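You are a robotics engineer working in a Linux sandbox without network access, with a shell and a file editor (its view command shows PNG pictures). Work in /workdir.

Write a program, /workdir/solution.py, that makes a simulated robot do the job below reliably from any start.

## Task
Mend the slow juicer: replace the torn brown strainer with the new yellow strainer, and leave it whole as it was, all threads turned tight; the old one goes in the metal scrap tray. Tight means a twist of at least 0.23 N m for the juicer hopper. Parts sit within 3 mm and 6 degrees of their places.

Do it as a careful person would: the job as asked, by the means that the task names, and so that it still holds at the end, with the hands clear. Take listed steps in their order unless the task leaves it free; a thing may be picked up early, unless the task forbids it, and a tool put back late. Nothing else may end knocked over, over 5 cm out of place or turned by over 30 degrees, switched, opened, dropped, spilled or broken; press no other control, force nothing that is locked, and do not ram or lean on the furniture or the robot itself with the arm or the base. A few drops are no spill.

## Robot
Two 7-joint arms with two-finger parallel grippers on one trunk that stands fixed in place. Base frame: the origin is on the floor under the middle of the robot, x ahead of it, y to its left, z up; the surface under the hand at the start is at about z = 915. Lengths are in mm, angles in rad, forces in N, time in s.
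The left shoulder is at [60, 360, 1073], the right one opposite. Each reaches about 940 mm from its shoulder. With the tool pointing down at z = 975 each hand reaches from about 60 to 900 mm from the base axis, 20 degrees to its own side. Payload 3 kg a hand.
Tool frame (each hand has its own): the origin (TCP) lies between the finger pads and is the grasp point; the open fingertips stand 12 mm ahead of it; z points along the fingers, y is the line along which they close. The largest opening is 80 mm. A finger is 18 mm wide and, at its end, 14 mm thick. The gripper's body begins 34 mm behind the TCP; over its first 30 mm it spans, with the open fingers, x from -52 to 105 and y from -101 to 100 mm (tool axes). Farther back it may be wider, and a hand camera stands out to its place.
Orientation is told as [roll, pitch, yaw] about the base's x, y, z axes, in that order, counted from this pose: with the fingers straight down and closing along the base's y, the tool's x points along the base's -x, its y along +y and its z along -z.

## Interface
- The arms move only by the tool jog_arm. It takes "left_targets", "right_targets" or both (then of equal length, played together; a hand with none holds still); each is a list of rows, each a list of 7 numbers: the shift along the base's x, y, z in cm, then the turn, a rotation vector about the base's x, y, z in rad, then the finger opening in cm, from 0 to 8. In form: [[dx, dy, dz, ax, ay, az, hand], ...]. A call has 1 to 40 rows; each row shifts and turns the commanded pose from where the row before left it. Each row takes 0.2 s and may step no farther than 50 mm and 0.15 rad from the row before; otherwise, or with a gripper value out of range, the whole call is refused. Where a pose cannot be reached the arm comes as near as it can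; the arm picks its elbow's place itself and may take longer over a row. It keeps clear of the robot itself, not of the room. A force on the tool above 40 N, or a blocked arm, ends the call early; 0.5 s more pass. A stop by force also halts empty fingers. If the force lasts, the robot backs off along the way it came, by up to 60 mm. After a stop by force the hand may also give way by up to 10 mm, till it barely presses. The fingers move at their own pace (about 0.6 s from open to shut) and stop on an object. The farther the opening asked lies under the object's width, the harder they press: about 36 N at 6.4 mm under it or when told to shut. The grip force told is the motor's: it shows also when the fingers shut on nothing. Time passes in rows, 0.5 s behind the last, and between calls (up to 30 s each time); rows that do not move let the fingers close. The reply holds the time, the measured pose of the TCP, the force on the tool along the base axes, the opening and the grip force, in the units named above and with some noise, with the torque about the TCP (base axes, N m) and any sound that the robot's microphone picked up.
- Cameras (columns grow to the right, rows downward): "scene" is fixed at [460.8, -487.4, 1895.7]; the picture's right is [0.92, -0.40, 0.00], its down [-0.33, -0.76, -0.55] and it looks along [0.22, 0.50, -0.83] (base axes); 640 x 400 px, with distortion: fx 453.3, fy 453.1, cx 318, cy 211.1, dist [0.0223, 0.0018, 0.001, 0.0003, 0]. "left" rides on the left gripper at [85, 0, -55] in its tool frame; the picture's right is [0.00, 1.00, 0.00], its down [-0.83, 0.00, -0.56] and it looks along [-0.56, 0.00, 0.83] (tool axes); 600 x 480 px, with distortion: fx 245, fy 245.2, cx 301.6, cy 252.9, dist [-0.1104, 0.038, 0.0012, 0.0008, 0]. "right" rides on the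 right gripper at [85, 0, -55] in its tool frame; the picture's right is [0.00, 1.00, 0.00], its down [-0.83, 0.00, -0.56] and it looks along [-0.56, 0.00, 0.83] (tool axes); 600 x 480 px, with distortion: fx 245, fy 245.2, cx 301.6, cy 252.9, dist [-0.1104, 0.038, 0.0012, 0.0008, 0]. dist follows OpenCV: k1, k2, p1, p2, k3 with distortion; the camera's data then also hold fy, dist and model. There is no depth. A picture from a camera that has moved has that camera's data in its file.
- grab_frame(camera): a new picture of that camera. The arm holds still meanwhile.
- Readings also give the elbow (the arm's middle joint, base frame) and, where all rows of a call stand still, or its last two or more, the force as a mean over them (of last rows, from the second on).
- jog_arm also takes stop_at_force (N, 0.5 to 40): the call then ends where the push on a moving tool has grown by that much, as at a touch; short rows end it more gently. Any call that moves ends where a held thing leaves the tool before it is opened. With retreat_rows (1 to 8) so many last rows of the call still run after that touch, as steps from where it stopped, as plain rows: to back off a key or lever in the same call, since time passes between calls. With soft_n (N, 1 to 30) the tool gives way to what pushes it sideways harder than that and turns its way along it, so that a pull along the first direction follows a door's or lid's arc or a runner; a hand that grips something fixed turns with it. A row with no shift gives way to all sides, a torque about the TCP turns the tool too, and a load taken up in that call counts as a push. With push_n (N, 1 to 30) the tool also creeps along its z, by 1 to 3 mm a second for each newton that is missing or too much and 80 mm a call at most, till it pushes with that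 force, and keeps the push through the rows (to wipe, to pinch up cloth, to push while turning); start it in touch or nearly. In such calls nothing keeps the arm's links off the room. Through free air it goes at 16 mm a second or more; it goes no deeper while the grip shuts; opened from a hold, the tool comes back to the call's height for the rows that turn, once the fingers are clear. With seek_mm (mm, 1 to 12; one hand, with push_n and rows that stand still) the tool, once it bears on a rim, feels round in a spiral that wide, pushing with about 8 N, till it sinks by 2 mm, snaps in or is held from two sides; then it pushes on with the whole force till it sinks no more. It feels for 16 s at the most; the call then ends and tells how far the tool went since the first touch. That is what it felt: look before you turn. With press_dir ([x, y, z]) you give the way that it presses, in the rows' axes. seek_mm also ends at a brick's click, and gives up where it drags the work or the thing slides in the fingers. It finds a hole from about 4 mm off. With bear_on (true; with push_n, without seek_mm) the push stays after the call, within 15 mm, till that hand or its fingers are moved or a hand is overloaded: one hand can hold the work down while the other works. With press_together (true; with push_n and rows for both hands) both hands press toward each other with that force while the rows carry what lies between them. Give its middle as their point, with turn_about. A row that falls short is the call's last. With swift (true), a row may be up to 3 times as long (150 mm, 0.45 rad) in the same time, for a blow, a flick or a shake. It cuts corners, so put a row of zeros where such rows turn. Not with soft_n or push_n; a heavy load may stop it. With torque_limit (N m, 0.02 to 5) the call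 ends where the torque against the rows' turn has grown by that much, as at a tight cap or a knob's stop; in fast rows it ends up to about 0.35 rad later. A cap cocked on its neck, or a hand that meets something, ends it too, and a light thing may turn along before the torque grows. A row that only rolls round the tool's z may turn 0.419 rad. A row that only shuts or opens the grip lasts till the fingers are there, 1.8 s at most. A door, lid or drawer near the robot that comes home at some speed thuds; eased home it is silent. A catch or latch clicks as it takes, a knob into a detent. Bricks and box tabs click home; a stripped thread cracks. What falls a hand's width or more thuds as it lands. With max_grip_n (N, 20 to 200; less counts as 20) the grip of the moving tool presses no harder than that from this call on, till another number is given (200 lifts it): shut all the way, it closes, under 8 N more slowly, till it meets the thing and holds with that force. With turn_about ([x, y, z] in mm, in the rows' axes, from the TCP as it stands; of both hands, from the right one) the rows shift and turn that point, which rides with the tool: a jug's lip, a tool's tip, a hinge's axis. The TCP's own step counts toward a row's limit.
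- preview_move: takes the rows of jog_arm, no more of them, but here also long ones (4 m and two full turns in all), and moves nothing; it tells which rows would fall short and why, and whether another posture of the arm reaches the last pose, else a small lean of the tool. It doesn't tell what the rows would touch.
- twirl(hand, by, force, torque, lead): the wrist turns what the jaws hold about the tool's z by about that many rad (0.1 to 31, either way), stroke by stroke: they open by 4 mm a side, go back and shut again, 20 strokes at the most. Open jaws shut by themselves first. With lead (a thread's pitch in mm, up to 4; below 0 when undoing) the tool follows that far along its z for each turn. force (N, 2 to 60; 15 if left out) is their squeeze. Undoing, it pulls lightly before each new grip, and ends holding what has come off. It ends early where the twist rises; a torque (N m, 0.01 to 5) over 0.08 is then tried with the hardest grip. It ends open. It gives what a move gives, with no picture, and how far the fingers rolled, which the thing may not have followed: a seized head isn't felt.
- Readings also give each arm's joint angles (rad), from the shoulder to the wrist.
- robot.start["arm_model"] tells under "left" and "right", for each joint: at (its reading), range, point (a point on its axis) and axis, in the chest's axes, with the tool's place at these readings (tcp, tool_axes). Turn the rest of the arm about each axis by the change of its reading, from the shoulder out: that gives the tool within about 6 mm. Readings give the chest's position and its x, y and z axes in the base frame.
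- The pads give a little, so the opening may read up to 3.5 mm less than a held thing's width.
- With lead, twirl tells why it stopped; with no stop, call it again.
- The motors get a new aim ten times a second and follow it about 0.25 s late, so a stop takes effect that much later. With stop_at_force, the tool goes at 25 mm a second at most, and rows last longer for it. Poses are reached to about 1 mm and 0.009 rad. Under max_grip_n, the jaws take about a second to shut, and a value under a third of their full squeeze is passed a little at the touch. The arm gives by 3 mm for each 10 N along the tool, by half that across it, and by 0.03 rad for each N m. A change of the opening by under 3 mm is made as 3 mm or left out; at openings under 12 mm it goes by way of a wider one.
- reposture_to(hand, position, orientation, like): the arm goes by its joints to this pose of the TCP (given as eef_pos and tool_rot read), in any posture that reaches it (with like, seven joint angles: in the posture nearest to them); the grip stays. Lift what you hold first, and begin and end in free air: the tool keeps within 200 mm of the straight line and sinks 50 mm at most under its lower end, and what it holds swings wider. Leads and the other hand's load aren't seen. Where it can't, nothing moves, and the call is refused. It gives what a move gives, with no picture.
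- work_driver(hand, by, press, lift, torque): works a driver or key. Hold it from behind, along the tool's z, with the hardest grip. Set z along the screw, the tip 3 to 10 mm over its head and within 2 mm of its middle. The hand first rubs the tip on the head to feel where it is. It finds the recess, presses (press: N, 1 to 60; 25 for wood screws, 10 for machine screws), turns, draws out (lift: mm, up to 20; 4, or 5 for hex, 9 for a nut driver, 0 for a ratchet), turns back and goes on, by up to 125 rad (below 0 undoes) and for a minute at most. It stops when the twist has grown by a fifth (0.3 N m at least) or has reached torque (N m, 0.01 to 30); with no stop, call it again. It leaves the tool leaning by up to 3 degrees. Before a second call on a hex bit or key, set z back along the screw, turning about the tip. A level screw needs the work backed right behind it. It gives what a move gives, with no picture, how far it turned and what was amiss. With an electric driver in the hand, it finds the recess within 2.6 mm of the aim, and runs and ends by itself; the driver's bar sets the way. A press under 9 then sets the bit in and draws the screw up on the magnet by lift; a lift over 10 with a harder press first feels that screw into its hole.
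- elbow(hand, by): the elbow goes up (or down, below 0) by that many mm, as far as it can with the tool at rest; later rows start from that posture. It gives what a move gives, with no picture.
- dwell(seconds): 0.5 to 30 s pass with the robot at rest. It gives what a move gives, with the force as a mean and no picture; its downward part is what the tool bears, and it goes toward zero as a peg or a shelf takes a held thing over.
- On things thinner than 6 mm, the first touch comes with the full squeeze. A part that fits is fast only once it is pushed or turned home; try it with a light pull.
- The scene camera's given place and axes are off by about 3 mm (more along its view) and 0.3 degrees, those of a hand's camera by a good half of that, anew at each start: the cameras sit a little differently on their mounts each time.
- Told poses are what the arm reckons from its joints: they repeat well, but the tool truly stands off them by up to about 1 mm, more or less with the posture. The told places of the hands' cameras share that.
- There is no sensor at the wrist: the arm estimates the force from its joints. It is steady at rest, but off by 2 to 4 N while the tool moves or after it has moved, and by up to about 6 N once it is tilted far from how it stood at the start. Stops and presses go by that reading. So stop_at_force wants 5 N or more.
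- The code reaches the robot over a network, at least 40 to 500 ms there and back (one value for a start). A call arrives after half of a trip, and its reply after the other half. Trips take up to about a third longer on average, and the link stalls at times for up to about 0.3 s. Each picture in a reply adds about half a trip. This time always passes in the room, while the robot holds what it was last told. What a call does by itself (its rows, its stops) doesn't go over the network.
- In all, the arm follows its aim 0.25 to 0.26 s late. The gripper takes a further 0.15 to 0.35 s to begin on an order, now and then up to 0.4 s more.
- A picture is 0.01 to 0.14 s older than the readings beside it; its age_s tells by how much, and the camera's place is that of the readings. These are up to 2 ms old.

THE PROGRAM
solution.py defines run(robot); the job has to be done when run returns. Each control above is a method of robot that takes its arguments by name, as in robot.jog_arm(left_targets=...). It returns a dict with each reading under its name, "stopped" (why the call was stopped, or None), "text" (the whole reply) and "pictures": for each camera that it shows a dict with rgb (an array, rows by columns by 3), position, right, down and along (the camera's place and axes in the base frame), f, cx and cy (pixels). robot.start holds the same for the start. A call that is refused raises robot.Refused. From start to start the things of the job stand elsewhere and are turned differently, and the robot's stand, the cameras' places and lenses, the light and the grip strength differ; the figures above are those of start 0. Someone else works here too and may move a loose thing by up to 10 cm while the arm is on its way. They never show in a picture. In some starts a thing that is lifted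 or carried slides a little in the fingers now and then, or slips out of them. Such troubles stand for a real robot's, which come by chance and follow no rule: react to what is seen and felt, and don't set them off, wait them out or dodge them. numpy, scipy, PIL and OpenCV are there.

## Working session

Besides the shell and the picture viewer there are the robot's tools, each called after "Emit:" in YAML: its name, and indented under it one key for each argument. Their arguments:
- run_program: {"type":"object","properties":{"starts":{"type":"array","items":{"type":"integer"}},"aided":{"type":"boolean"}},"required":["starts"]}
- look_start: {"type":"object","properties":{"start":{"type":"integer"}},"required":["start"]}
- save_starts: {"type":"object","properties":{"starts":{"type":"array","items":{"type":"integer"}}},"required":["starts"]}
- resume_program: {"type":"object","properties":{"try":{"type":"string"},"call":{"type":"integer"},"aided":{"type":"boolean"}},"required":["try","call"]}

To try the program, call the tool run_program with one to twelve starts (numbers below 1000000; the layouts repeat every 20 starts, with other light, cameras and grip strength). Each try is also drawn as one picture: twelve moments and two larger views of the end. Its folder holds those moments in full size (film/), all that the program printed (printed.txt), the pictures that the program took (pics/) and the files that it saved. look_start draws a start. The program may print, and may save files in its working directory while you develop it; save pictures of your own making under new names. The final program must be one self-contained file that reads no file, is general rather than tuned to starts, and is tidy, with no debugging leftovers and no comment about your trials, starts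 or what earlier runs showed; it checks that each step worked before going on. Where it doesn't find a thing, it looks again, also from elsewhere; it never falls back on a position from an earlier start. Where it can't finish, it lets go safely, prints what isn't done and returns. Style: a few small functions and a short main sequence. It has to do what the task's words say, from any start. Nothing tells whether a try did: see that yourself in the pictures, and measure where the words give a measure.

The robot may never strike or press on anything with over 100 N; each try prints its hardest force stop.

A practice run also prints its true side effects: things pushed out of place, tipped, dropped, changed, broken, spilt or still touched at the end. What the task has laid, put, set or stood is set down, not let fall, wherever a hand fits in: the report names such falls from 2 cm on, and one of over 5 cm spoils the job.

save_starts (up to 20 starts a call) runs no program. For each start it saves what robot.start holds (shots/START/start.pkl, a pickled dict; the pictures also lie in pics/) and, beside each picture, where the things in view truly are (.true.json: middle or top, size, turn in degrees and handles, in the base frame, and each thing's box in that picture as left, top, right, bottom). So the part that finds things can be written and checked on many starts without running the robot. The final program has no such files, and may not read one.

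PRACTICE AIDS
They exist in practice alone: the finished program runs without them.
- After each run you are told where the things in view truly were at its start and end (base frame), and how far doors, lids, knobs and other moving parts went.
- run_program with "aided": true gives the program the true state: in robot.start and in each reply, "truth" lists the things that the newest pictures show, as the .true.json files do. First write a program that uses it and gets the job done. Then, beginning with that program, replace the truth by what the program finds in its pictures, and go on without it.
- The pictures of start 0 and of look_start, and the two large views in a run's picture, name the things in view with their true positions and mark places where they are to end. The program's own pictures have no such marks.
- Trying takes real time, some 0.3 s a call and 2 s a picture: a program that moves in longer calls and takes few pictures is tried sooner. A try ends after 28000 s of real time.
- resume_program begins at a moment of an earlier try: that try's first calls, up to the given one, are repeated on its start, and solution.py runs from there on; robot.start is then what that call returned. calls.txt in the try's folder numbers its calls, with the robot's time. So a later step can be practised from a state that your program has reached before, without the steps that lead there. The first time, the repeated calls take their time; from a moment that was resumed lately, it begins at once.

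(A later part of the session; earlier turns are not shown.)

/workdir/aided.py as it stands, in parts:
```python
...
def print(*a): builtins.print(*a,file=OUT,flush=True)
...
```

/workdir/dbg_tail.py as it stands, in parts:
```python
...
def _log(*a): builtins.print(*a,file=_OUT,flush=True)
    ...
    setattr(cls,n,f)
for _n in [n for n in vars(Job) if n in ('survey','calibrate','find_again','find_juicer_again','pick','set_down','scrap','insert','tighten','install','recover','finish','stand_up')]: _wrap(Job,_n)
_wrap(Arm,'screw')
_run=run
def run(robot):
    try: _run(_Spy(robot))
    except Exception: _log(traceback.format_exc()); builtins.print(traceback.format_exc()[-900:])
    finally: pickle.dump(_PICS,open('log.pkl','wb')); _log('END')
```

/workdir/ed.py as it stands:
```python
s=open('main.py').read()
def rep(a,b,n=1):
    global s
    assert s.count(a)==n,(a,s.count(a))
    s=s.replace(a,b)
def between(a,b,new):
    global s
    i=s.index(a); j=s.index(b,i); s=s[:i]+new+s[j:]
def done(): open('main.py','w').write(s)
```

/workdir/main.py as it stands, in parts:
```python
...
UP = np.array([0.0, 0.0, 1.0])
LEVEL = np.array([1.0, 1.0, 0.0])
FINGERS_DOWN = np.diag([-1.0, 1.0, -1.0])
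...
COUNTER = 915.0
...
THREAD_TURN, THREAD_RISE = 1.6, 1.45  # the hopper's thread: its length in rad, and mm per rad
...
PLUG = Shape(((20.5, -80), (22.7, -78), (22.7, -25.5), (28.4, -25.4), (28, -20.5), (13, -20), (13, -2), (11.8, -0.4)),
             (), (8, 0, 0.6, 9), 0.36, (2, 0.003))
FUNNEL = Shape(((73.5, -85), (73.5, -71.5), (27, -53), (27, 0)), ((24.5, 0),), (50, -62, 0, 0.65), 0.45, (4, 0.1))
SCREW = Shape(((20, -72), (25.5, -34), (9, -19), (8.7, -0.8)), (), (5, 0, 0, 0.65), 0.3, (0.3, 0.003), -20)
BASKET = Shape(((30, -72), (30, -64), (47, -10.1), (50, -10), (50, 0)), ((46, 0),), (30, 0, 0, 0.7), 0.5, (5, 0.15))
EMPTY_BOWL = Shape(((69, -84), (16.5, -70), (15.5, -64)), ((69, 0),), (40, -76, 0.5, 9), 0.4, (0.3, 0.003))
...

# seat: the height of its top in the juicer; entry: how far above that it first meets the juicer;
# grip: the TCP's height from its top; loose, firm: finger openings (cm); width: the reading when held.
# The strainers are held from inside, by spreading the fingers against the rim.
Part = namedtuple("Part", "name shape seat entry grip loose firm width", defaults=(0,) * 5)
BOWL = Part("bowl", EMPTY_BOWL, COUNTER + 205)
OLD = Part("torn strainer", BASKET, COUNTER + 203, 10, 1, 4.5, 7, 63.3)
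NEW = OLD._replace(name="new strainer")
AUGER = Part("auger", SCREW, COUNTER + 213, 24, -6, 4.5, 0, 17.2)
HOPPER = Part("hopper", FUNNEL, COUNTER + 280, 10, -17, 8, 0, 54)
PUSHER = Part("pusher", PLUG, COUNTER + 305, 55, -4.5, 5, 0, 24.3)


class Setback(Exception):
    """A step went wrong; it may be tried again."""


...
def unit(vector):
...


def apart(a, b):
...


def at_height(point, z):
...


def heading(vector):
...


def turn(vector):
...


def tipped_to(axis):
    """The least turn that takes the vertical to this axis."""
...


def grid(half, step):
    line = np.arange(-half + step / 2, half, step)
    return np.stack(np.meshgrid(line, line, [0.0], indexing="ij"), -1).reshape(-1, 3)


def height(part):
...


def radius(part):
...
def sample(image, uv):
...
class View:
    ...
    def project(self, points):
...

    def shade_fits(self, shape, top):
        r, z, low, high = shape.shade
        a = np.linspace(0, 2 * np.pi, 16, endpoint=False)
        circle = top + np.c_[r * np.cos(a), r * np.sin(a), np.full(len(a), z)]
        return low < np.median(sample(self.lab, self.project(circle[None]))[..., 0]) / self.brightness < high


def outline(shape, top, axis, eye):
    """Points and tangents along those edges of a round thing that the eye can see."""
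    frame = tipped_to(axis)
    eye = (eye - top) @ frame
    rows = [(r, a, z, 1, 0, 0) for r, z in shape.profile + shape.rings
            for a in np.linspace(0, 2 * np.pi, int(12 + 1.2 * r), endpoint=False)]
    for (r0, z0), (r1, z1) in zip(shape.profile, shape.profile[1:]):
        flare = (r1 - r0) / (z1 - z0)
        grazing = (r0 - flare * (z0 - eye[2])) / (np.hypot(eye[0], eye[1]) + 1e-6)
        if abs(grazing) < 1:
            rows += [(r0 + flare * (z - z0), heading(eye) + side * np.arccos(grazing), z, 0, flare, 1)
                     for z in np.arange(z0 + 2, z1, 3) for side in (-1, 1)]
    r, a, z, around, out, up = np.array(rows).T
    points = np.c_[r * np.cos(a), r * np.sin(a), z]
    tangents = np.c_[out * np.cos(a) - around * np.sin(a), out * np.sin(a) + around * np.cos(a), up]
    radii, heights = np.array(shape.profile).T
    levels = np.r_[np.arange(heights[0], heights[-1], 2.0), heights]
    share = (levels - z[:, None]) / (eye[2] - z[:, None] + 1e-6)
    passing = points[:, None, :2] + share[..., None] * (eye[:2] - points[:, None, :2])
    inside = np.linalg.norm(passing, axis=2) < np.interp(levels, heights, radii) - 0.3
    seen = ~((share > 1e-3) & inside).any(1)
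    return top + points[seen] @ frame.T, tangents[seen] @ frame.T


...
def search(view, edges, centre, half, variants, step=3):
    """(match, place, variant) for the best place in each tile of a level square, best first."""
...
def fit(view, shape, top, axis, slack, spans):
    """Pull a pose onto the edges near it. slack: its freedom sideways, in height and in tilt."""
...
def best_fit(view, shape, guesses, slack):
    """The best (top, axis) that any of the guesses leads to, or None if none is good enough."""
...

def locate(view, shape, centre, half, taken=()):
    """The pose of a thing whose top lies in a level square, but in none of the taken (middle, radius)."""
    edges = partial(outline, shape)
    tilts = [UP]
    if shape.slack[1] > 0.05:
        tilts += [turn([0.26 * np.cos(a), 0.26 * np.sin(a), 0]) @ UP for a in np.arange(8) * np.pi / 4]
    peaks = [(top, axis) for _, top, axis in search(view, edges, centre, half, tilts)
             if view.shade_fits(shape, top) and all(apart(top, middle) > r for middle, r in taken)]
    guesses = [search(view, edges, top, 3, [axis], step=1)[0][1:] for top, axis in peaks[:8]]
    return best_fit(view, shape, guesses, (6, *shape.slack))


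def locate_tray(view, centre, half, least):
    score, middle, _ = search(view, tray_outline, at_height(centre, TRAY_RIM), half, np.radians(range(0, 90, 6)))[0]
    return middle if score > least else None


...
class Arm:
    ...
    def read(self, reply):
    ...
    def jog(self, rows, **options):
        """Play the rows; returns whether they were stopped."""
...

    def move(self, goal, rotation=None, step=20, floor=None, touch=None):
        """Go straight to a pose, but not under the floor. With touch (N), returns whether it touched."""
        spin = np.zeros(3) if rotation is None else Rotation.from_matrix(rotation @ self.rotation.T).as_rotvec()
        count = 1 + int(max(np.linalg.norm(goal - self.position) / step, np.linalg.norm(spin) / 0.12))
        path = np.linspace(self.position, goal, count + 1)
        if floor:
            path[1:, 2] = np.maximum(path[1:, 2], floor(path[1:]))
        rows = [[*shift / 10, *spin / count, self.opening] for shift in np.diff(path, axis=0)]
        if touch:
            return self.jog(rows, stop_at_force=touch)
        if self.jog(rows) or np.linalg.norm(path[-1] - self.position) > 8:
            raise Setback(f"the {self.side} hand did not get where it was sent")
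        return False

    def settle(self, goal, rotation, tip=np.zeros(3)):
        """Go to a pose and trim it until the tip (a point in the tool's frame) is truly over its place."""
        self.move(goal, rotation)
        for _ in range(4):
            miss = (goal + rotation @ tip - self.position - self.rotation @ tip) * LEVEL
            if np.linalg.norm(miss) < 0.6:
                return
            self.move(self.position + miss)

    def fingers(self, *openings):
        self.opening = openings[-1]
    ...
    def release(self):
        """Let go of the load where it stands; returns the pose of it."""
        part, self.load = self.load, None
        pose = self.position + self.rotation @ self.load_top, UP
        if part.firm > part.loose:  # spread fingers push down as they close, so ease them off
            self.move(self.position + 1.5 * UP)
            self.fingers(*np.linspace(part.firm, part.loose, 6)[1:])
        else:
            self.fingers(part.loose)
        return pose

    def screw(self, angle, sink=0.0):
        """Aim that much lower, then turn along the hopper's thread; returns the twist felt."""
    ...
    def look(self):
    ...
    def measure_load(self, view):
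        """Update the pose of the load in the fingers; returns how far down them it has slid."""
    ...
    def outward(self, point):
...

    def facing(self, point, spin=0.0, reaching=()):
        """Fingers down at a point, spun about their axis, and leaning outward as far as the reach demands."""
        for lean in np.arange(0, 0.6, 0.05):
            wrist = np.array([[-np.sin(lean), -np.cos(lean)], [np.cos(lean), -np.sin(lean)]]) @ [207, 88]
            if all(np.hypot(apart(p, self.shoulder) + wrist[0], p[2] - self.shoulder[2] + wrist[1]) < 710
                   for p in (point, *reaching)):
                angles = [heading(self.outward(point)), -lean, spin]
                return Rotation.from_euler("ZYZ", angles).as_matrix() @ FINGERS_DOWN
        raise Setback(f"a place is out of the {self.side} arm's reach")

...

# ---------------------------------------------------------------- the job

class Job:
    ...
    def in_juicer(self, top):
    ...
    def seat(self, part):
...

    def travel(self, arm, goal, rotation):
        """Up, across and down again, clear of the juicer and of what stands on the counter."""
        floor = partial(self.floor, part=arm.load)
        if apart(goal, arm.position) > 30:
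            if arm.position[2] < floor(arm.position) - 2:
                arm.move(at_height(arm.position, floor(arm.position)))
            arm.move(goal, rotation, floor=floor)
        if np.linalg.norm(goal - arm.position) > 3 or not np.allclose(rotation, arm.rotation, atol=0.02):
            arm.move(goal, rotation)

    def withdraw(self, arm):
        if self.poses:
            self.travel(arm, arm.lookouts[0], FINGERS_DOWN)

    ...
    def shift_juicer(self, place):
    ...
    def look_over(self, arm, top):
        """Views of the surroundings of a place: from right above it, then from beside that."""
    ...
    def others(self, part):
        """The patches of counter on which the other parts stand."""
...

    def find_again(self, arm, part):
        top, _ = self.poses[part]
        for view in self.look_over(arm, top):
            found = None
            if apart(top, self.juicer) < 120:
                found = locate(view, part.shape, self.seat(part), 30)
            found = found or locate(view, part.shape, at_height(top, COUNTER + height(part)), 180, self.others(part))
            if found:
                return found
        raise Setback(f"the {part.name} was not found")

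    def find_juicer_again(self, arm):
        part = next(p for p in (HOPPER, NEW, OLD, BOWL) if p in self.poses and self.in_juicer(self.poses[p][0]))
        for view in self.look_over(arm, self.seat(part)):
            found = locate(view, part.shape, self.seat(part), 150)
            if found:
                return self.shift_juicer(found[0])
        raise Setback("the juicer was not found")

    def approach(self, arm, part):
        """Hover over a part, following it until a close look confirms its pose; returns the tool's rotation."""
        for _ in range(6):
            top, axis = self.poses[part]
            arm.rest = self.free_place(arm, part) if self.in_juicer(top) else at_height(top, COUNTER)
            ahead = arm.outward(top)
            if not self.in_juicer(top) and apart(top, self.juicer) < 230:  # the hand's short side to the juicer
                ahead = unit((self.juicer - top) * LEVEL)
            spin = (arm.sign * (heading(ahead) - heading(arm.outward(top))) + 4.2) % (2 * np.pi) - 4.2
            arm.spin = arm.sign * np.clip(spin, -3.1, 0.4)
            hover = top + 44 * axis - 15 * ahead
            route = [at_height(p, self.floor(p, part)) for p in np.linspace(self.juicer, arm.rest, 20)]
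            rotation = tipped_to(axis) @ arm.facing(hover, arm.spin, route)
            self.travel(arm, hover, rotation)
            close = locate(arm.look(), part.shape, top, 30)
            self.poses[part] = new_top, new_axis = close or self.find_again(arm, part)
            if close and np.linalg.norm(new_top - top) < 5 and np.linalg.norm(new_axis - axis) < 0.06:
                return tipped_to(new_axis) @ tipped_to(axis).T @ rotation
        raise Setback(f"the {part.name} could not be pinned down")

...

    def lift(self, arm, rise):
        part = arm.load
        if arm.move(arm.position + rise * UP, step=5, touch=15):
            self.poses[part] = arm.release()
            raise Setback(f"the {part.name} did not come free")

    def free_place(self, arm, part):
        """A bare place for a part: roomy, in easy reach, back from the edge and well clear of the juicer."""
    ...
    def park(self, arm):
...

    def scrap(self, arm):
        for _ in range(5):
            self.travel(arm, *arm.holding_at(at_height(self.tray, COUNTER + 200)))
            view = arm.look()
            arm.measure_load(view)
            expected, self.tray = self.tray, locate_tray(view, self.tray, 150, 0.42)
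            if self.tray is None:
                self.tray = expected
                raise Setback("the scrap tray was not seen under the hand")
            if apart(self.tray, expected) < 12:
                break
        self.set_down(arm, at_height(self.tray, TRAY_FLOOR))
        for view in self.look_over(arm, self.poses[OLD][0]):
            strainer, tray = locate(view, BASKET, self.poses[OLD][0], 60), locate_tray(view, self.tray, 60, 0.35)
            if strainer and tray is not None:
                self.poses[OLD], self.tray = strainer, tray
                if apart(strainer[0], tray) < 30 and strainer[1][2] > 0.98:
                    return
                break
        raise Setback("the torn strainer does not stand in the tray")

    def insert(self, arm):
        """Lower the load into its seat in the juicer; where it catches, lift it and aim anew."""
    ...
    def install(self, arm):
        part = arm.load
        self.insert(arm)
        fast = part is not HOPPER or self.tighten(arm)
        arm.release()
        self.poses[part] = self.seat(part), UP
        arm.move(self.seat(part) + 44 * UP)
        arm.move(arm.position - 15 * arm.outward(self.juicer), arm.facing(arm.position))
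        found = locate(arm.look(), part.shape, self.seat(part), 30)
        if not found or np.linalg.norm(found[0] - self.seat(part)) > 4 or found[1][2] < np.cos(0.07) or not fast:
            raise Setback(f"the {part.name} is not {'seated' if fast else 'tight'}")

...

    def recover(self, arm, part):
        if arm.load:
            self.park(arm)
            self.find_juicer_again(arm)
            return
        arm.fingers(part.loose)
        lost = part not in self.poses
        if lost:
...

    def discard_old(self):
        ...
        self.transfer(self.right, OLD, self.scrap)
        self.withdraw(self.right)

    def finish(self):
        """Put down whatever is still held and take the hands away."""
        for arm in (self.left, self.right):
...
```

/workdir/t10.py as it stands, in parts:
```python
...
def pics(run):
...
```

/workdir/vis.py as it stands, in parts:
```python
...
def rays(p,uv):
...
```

View /workdir/pics/m.png

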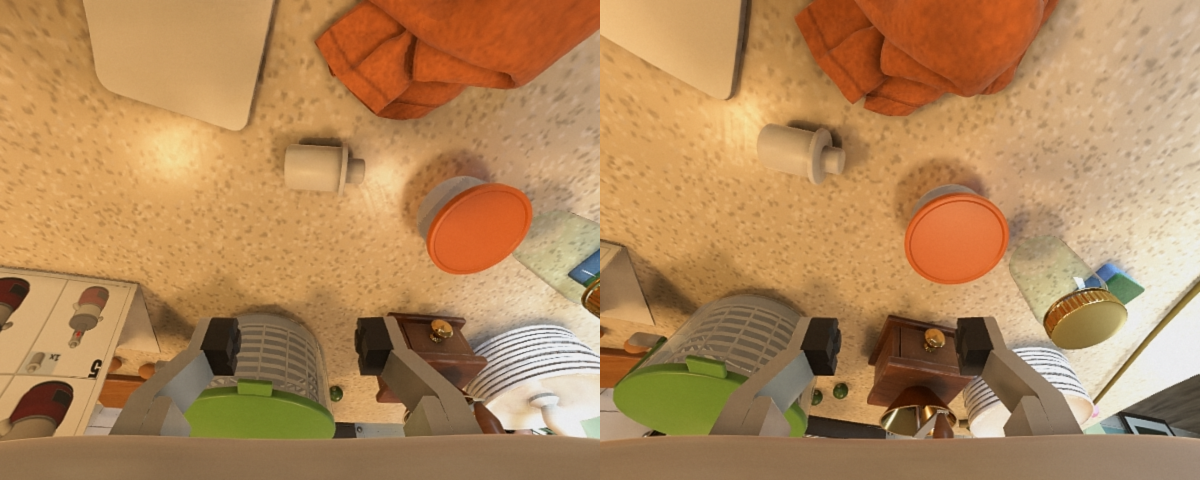

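```bash
cd /workdir; cp main.py main_v1.py; python - <<'E'
from ed import *
# ---- parts
between("# seat: the height","class Setback",'''# seat: the height of its top in the juicer; entry: how far above that it first meets the juicer;
# grip: the TCP's height from its top; loose, firm: finger openings (cm); width: the reading when held;
# fallen: the tilt of its axis and the height of its top when it lies on its side.
# The strainers are held from inside, by spreading the fingers against the rim.
Part = namedtuple("Part", "name shape seat entry grip loose firm width fallen", defaults=(0,) * 6)
BOWL = Part("bowl", EMPTY_BOWL, COUNTER + 205)
OLD = Part("torn strainer", BASKET, COUNTER + 203, 10, 1, 4.5, 7, 63.3, (1.26, 51))
NEW = OLD._replace(name="new strainer")
AUGER = Part("auger", SCREW, COUNTER + 213, 24, -6, 4.5, 0, 17.2, (1.5, 28))
HOPPER = Part("hopper", FUNNEL, COUNTER + 280, 10, -17, 8, 0, 54)
PUSHER = Part("pusher", PLUG, COUNTER + 305, 55, -4.5, 5, 0, 24.3, (1.46, 31))


''')
rep('''def grid(half, step):''','''def turn_between(start, end):
    return Rotation.from_matrix(end @ start.T).as_rotvec()


def tilted_axes(tilt, count):
    return [turn(UP * a) @ [np.sin(tilt), 0, np.cos(tilt)] for a in np.arange(count) * 2 * np.pi / count]


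def lies(axis):
    return axis[2] < 0.6


def grid(half, step):''')
# ---- seeing
between("    def shade_fits","def outline",'''    def shade_fits(self, shape, top, axis):
        r, z, low, high = shape.shade
        circle = top + z * axis + r * np.array(tilted_axes(np.pi / 2, 16)) @ tipped_to(axis).T
        return low < np.median(sample(self.lab, self.project(circle[None]))[..., 0]) / self.brightness < high


''')
between("    levels = np.r_","    return top + points[seen]",'''    rays = points[:, None] + np.arange(1, 120, 2)[:, None] * unit(eye - points)[:, None]
    seen = ~(apart(rays, UP) < np.interp(rays[..., 2], heights, radii, 0, 0) - 0.3).any(1)
''')
between("def locate(view","def locate_tray",'''def locate(view, shape, centre, half, taken=(), axes=None):
    """The pose of a thing whose top lies in a level square, but in none of the taken (middle, radius)."""
    edges = partial(outline, shape)
    axes = axes or [UP] + (tilted_axes(0.26, 8) if shape.slack[1] > 0.05 else [])
    peaks = [(top, axis) for _, top, axis in search(view, edges, centre, half, axes)[:200]
             if view.shade_fits(shape, top, axis) and all(apart(top, middle) > r for middle, r in taken)]
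    guesses = [search(view, edges, top, 3, [axis], step=1)[0][1:] for top, axis in peaks[:8]]
    return best_fit(view, shape, guesses, (6, 2, 0.1) if lies(axes[0]) else (6, *shape.slack))


def locate_fallen(view, part, centre, half, taken=()):
    tilt, z = part.fallen
    return locate(view, part.shape, at_height(centre, COUNTER + z), half, taken, tilted_axes(tilt, 24))


''')
# ---- arm
between("    def move(self","    def settle",'''    def move(self, goal, rotation=None, step=20, floor=None, touch=None):
        """Go straight to a pose, but not under the floor. With touch (N), returns whether it touched."""
        rotation = self.rotation if rotation is None else rotation
        for _ in range(2):
            swing = turn_between(self.rotation, rotation)
            count = 1 + int(max(np.linalg.norm(goal - self.position) / step, np.linalg.norm(swing) / 0.12))
            rows, place, facing = [], self.position, self.rotation
            for share in np.arange(1, count + 1) / count:
                to = self.position + share * (goal - self.position)
                to[2] = max(to[2], floor(to) if floor else 0)
                leaning = self.leaning(to, turn(share * swing) @ self.rotation)
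                shift, twist = (to - place) / 10, turn_between(facing, leaning)
                parts = 1 + int(max(np.linalg.norm(shift) / 4, np.linalg.norm(twist) / 0.145))
                rows += [[*shift / parts, *twist / parts, self.opening]] * parts
                place, facing = to, leaning
            if touch:
                return self.jog(rows, stop_at_force=touch)
            if self.jog(rows):
                break
            if np.linalg.norm(place - self.position) < 5:
                return False
        raise Setback(f"the {self.side} hand did not get where it was sent")

''')
rep("pose = self.position + self.rotation @ self.load_top, UP","pose = self.position + self.rotation @ self.load_top, self.rotation @ self.load_axis")
between("    def facing(self","# ---------------------------------------------------------------- the job",'''    def facing(self, point, spin=0.0, lean=0.0):
        """Fingers down at a point, spun from looking outward, and leaning about the line they close on."""
        return Rotation.from_euler("ZY", [heading(self.outward(point)) + spin, -lean]).as_matrix() @ FINGERS_DOWN

    def spin_of(self, point, ahead):
        """The spin, within the wrist's range, at which the hand's short side looks this way."""
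        return self.sign * ((self.sign * (heading(ahead) - heading(self.outward(point))) + 3.9) % (2 * np.pi) - 3.9)

    def reaches(self, point, rotation):
        wrist = (point - self.shoulder) @ rotation - [0, 0, 207]
        return np.hypot(np.hypot(wrist[0], wrist[1]) - 88, wrist[2]) < 708

    def leaning(self, point, rotation):
        """This rotation, with the fingers swung outward as far as the reach demands."""
        for lean in np.arange(0, 0.7, 0.02):
            leaning = turn(lean * np.cross(self.outward(point), UP)) @ rotation
            if self.reaches(point, leaning):
                return leaning
        raise Setback(f"a place is out of the {self.side} arm's reach")

    def holding_at(self, top, spin=0.0):
        """The tool's pose that holds the load upright with its top at this point."""
        level = tipped_to(self.rotation @ self.load_axis).T @ self.rotation
        rotation = turn(UP * (heading(self.outward(top)) + self.spin + spin - heading(-level[:, 0]))) @ level
        return top - rotation @ self.load_top, rotation


''')
# ---- job
between("    def travel","    def withdraw",'''    def crowding(self, place, rotation):
        """How far the hand's body and camera would reach into the room that the juicer and its spouts need."""
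        body = place + np.array([[0, 70, -55], [0, -70, -55], [75, 0, -60], [0, 0, -130]]) @ rotation.T
        return 0 if self.in_juicer(place) else max(0, 160 - apart(body, self.juicer).min())

    def travel(self, arm, goal, rotation):
        """Up, across and down again, clear of the juicer and of what stands on the counter."""
        floor = partial(self.floor, part=arm.load)
        spins = arm.spin_of(arm.position, -arm.rotation[:, 0]), arm.spin_of(goal, -rotation[:, 0])
        if apart(goal, arm.position) > 30 or np.ptp(spins) > 2.5:
            if arm.position[2] < floor(arm.position) - 2:
                arm.move(at_height(arm.position, floor(arm.position)))
            if np.ptp(spins) > 2.5:  # the shortest turn could run the wrist into its stop
                arm.move(arm.position, arm.facing(arm.position, np.mean(spins)))
            arm.move(goal, rotation, floor=floor)
        if np.linalg.norm(goal - arm.position) > 3 or not np.allclose(rotation, arm.rotation, atol=0.02):
            arm.move(goal, rotation)

''')
between("    def find_again","    def find_juicer_again",'''    def find_again(self, arm, part):
        top, _ = self.poses[part]
        for view in self.look_over(arm, top):
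            found = apart(top, self.juicer) < 120 and locate(view, part.shape, self.seat(part), 30)
            found = found or locate(view, part.shape, at_height(top, COUNTER + height(part)), 180, self.others(part))
            found = found or part.fallen and locate_fallen(view, part, top, 180, self.others(part))
            if found:
                return found
        raise Setback(f"the {part.name} was not found")

''')
between("    def approach","    def lift",'''    def note(self, part, pose):
        """Record a part's pose and tell whether it is seated; the wide ones then show where the juicer stands."""
        top, axis = pose
        wide = radius(part) > 40
        seated = apart(top, self.juicer) < (40 if wide else 4) and abs(top[2] - part.seat) < 2.2 and axis[2] > 0.998
        if seated and wide:
            self.shift_juicer(top * LEVEL)
        self.poses[part] = pose
        return seated

    def stance(self, arm, part):
        """Choose how to hold a part: within reach at both ends of its way, and clear of the juicer."""
        top, axis = self.poses[part]
        on_counter = not self.in_juicer(top) and not lies(axis)
        arm.rest = at_height(top, COUNTER) if on_counter else self.free_place(arm, part)
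        if lies(axis):  # from aslant where it can be stood up at once, else from above to turn it round first
            arm.spin, spin = 0.0, arm.spin_of(top, axis)
            aslant = arm.facing(top, spin, -0.8)
            at_once = part.shape is BASKET or (np.cos(spin) < -0.7 and not self.crowding(top, aslant))
            return aslant if at_once else arm.facing(top, spin)
        ends = top + 22 * UP, arm.rest + (height(part) + 22) * UP, at_height(self.juicer, self.floor(self.juicer, part))
        ways = [(abs(lean) + 0.15 * abs(spin) + 0.02 * self.crowding(top, arm.facing(top, spin, lean)), spin, lean)
                for spin in arm.sign * 0.3 * np.arange(-10, 2) for lean in 0.05 * np.arange(-9, 10)
                if all(arm.reaches(end, arm.facing(end, spin, lean)) for end in ends)]
        if not ways:
            raise Setback(f"the {part.name} is out of reach")
        _, arm.spin, lean = min(ways)
        return tipped_to(axis) @ arm.facing(top, arm.spin, lean)

    def approach(self, arm, part):
        """Hover over a part, following it until a close look confirms its pose; returns the tool's rotation."""
        for _ in range(6):
            top, axis = self.poses[part]
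            rotation = self.stance(arm, part)
            self.travel(arm, top + (55 * UP + 20 * axis if lies(axis) else 44 * axis + 15 * rotation[:, 0]), rotation)
            view = arm.look()
            close = locate_fallen(view, part, top, 30) if lies(axis) else locate(view, part.shape, top, 30)
            self.note(part, close or self.find_again(arm, part))
            if close and np.linalg.norm(close[0] - top) < 5 and np.linalg.norm(close[1] - axis) < 0.06:
                return turn(np.cross(axis, close[1])) @ rotation
        raise Setback(f"the {part.name} could not be pinned down")

    def pick(self, arm, part):
        arm.fingers(part.loose)
        rotation = self.approach(arm, part)
        top, axis = self.poses[part]
        arm.settle(top + 22 * axis, rotation)
        arm.move(top + part.grip * axis, step=4, touch=10)
        if np.linalg.norm(top + part.grip * axis - arm.position) > 3:
            raise Setback(f"the fingers met something on their way to the {part.name}")
        arm.fingers(part.firm)
        if abs(arm.width - part.width) > 3:
            raise Setback(f"the fingers missed the {part.name}")
        del self.poses[part]
        arm.load, arm.load_axis = part, unit(axis @ arm.rotation * [1, 0, 1])  # the fingers have centred it
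        arm.load_top = (top - arm.position) @ arm.rotation * [1, 0, 1]
        if part is HOPPER and self.in_juicer(top):
            arm.screw(0.2, sink=4)  # pressed down, the juicer stays put while the thread comes loose
            arm.screw(THREAD_TURN, sink=-4)
        start = arm.position
        self.lift(arm, part.entry + 5 if self.in_juicer(top) else 20)
        if not lies(axis) and (arm.measure_load(arm.look()) > 6 or part.width - arm.width > 1.7):
            arm.move(start, step=3, touch=7)
            arm.release()
            self.poses[part] = top, axis
            raise Setback(f"the {part.name} has slid in the fingers")

''')
rep('''    def scrap(self, arm):''','''    def put_right(self, arm):
        """Stand a fallen load up; if it is held from above, lay it with its top toward the shoulder instead."""
        part = arm.load
        if arm.load_axis[2] < -0.5:
            return self.park(arm)
        place = arm.rest + (part.fallen[1] + 30) * UP - 30 * arm.outward(arm.rest)
        self.travel(arm, place, arm.facing(place, -np.pi * arm.sign))
        arm.move(place - 40 * UP, step=3, touch=7)
        self.poses[part] = arm.release()
        arm.move(arm.position + 45 * UP)

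    def scrap(self, arm):''')
between("        arm.move(self.seat(part) + 44 * UP)","    def recover",'''        arm.move(at_height(arm.position, part.seat + 44))
        rotation = arm.facing(self.juicer, arm.spin)
        arm.move(self.seat(part) + 44 * UP + 15 * rotation[:, 0], rotation)
        found = locate(arm.look(), part.shape, self.seat(part), 30)
        if not (found and self.note(part, found) and fast):
            raise Setback(f"the {part.name} is not {'seated' if fast else 'tight'}")

    def transfer(self, arm, part, deliver):
        """Pick a part up and deliver it; after a setback, free the hand, look again and start anew."""
        reason = "it kept falling over"
        for _ in range(8):
            try:
                self.pick(arm, part)
                if not lies(arm.rotation @ arm.load_axis):
                    return deliver(arm)
                self.put_right(arm)
            except Setback as setback:
                reason = setback
                self.recover(arm, part)
        raise Setback(reason)

''')
rep("""        self.withdraw(self.right)

""","""        self.withdraw(self.right)
        self.find_juicer_again(self.left)

""")
done()
d=open('dbg_tail.py').read()
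d=d.replace("'stand_up'","'put_right'")
d=d.replace("_TN={","_TN={'EMPTY_BOWL':[('slow juicer',103)],")
d=d.replace("_run=run\n",'''_run=run
INJECT=[]
_pick=Job.pick; _done=set()
def _p(self,arm,part):
    counter=not self.in_juicer(self.poses[part][0])
    _pick(self,arm,part)
    if counter and part.name in INJECT and part not in _done:
        _done.add(part); rng=np.random.default_rng(int(arm.position.sum()*10)); a=rng.uniform(0,6.28)
        arm.move(arm.position+25*UP); arm.move(arm.position,turn(0.75*np.array([np.cos(a),np.sin(a),0]))@arm.rotation)
        arm.load=None; arm.fingers(part.loose); arm.move(arm.position+50*UP); _log('INJECT',part.name,a); raise Setback('injected')
Job.pick=_p
''')
open('dbg_tail.py','w').write(d)
E
python t11.py; python - <<'E'
import sys; sys.path.insert(0,'/workdir')
import os; os.chdir('/workdir')
from t10 import *
import time
P=pics('runs/022_start53')
for e in P[8:12]:
    v=view(e); t=time.time(); r=locate_fallen(v,PUSHER,e['p'],180)
    print(r and (np.round(r[0]-40*r[1]),r[1].round(2),round(fit(v,PLUG,*r,(1,1,1),())[0],2)),round(time.time()-t,1))
E
```

```text
torn brown strainer 1.2/1(0.84) -0.2/-1(0.83) -0.2/-0(0.83) 0.7/2(0.85) -0.8/-1(0.84) 0.6/1(0.84) 0.5/0(0.82) -1.5/-2(0.80) -0.1/0(0.84) 1.1/1(0.87) 0.9/1(0.83) -1.4/-2(0.79)
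new yellow strainer -0.2/0(0.88) 1.2/1(0.85) 0.8/0(0.84) -0.4/-0(0.87) -1.1/-1(0.86) 0.3/0(0.85) -1.1/-1(0.86) -0.9/-1(0.86) -0.3/-0(0.87) 0.4/1(0.84) 1.1/2(0.85) -1.3/-2(0.85)
juicer hopper -0.4/0(0.81) 17.0/17(0.79) 18.0/18(0.79) 0.1/-1(0.79) -0.5/-0(0.77) -0.6/0(0.80) -0.2/-0(0.78) -0.2/0(0.81) -0.8/-0(0.78) 0.2/0(0.79) 0.5/1(0.79) 0.9/2(0.76) -1.2/-2(0.74)
juicer pusher -0.0/-0(0.58) -0.8/-1(0.59) -1.1/-1(0.67) -1.1/-1(0.56) 2.6/3(0.58) -1.0/-2(0.62) 0.0/-0(0.71) 3.9/2(0.58) 14.7/14(0.53) -1.3/-2(0.55) -0.3/-1(0.54)
(array([730., 480., 942.]), array([-0.09,  0.99,  0.1 ]), np.float64(0.45)) 5.8
(array([729., 481., 942.]), array([-0.15,  0.98,  0.11]), np.float64(0.41)) 5.8
(array([730., 480., 942.]), array([-0.09,  0.99,  0.08]), np.float64(0.49)) 6.0
None 6.0
```

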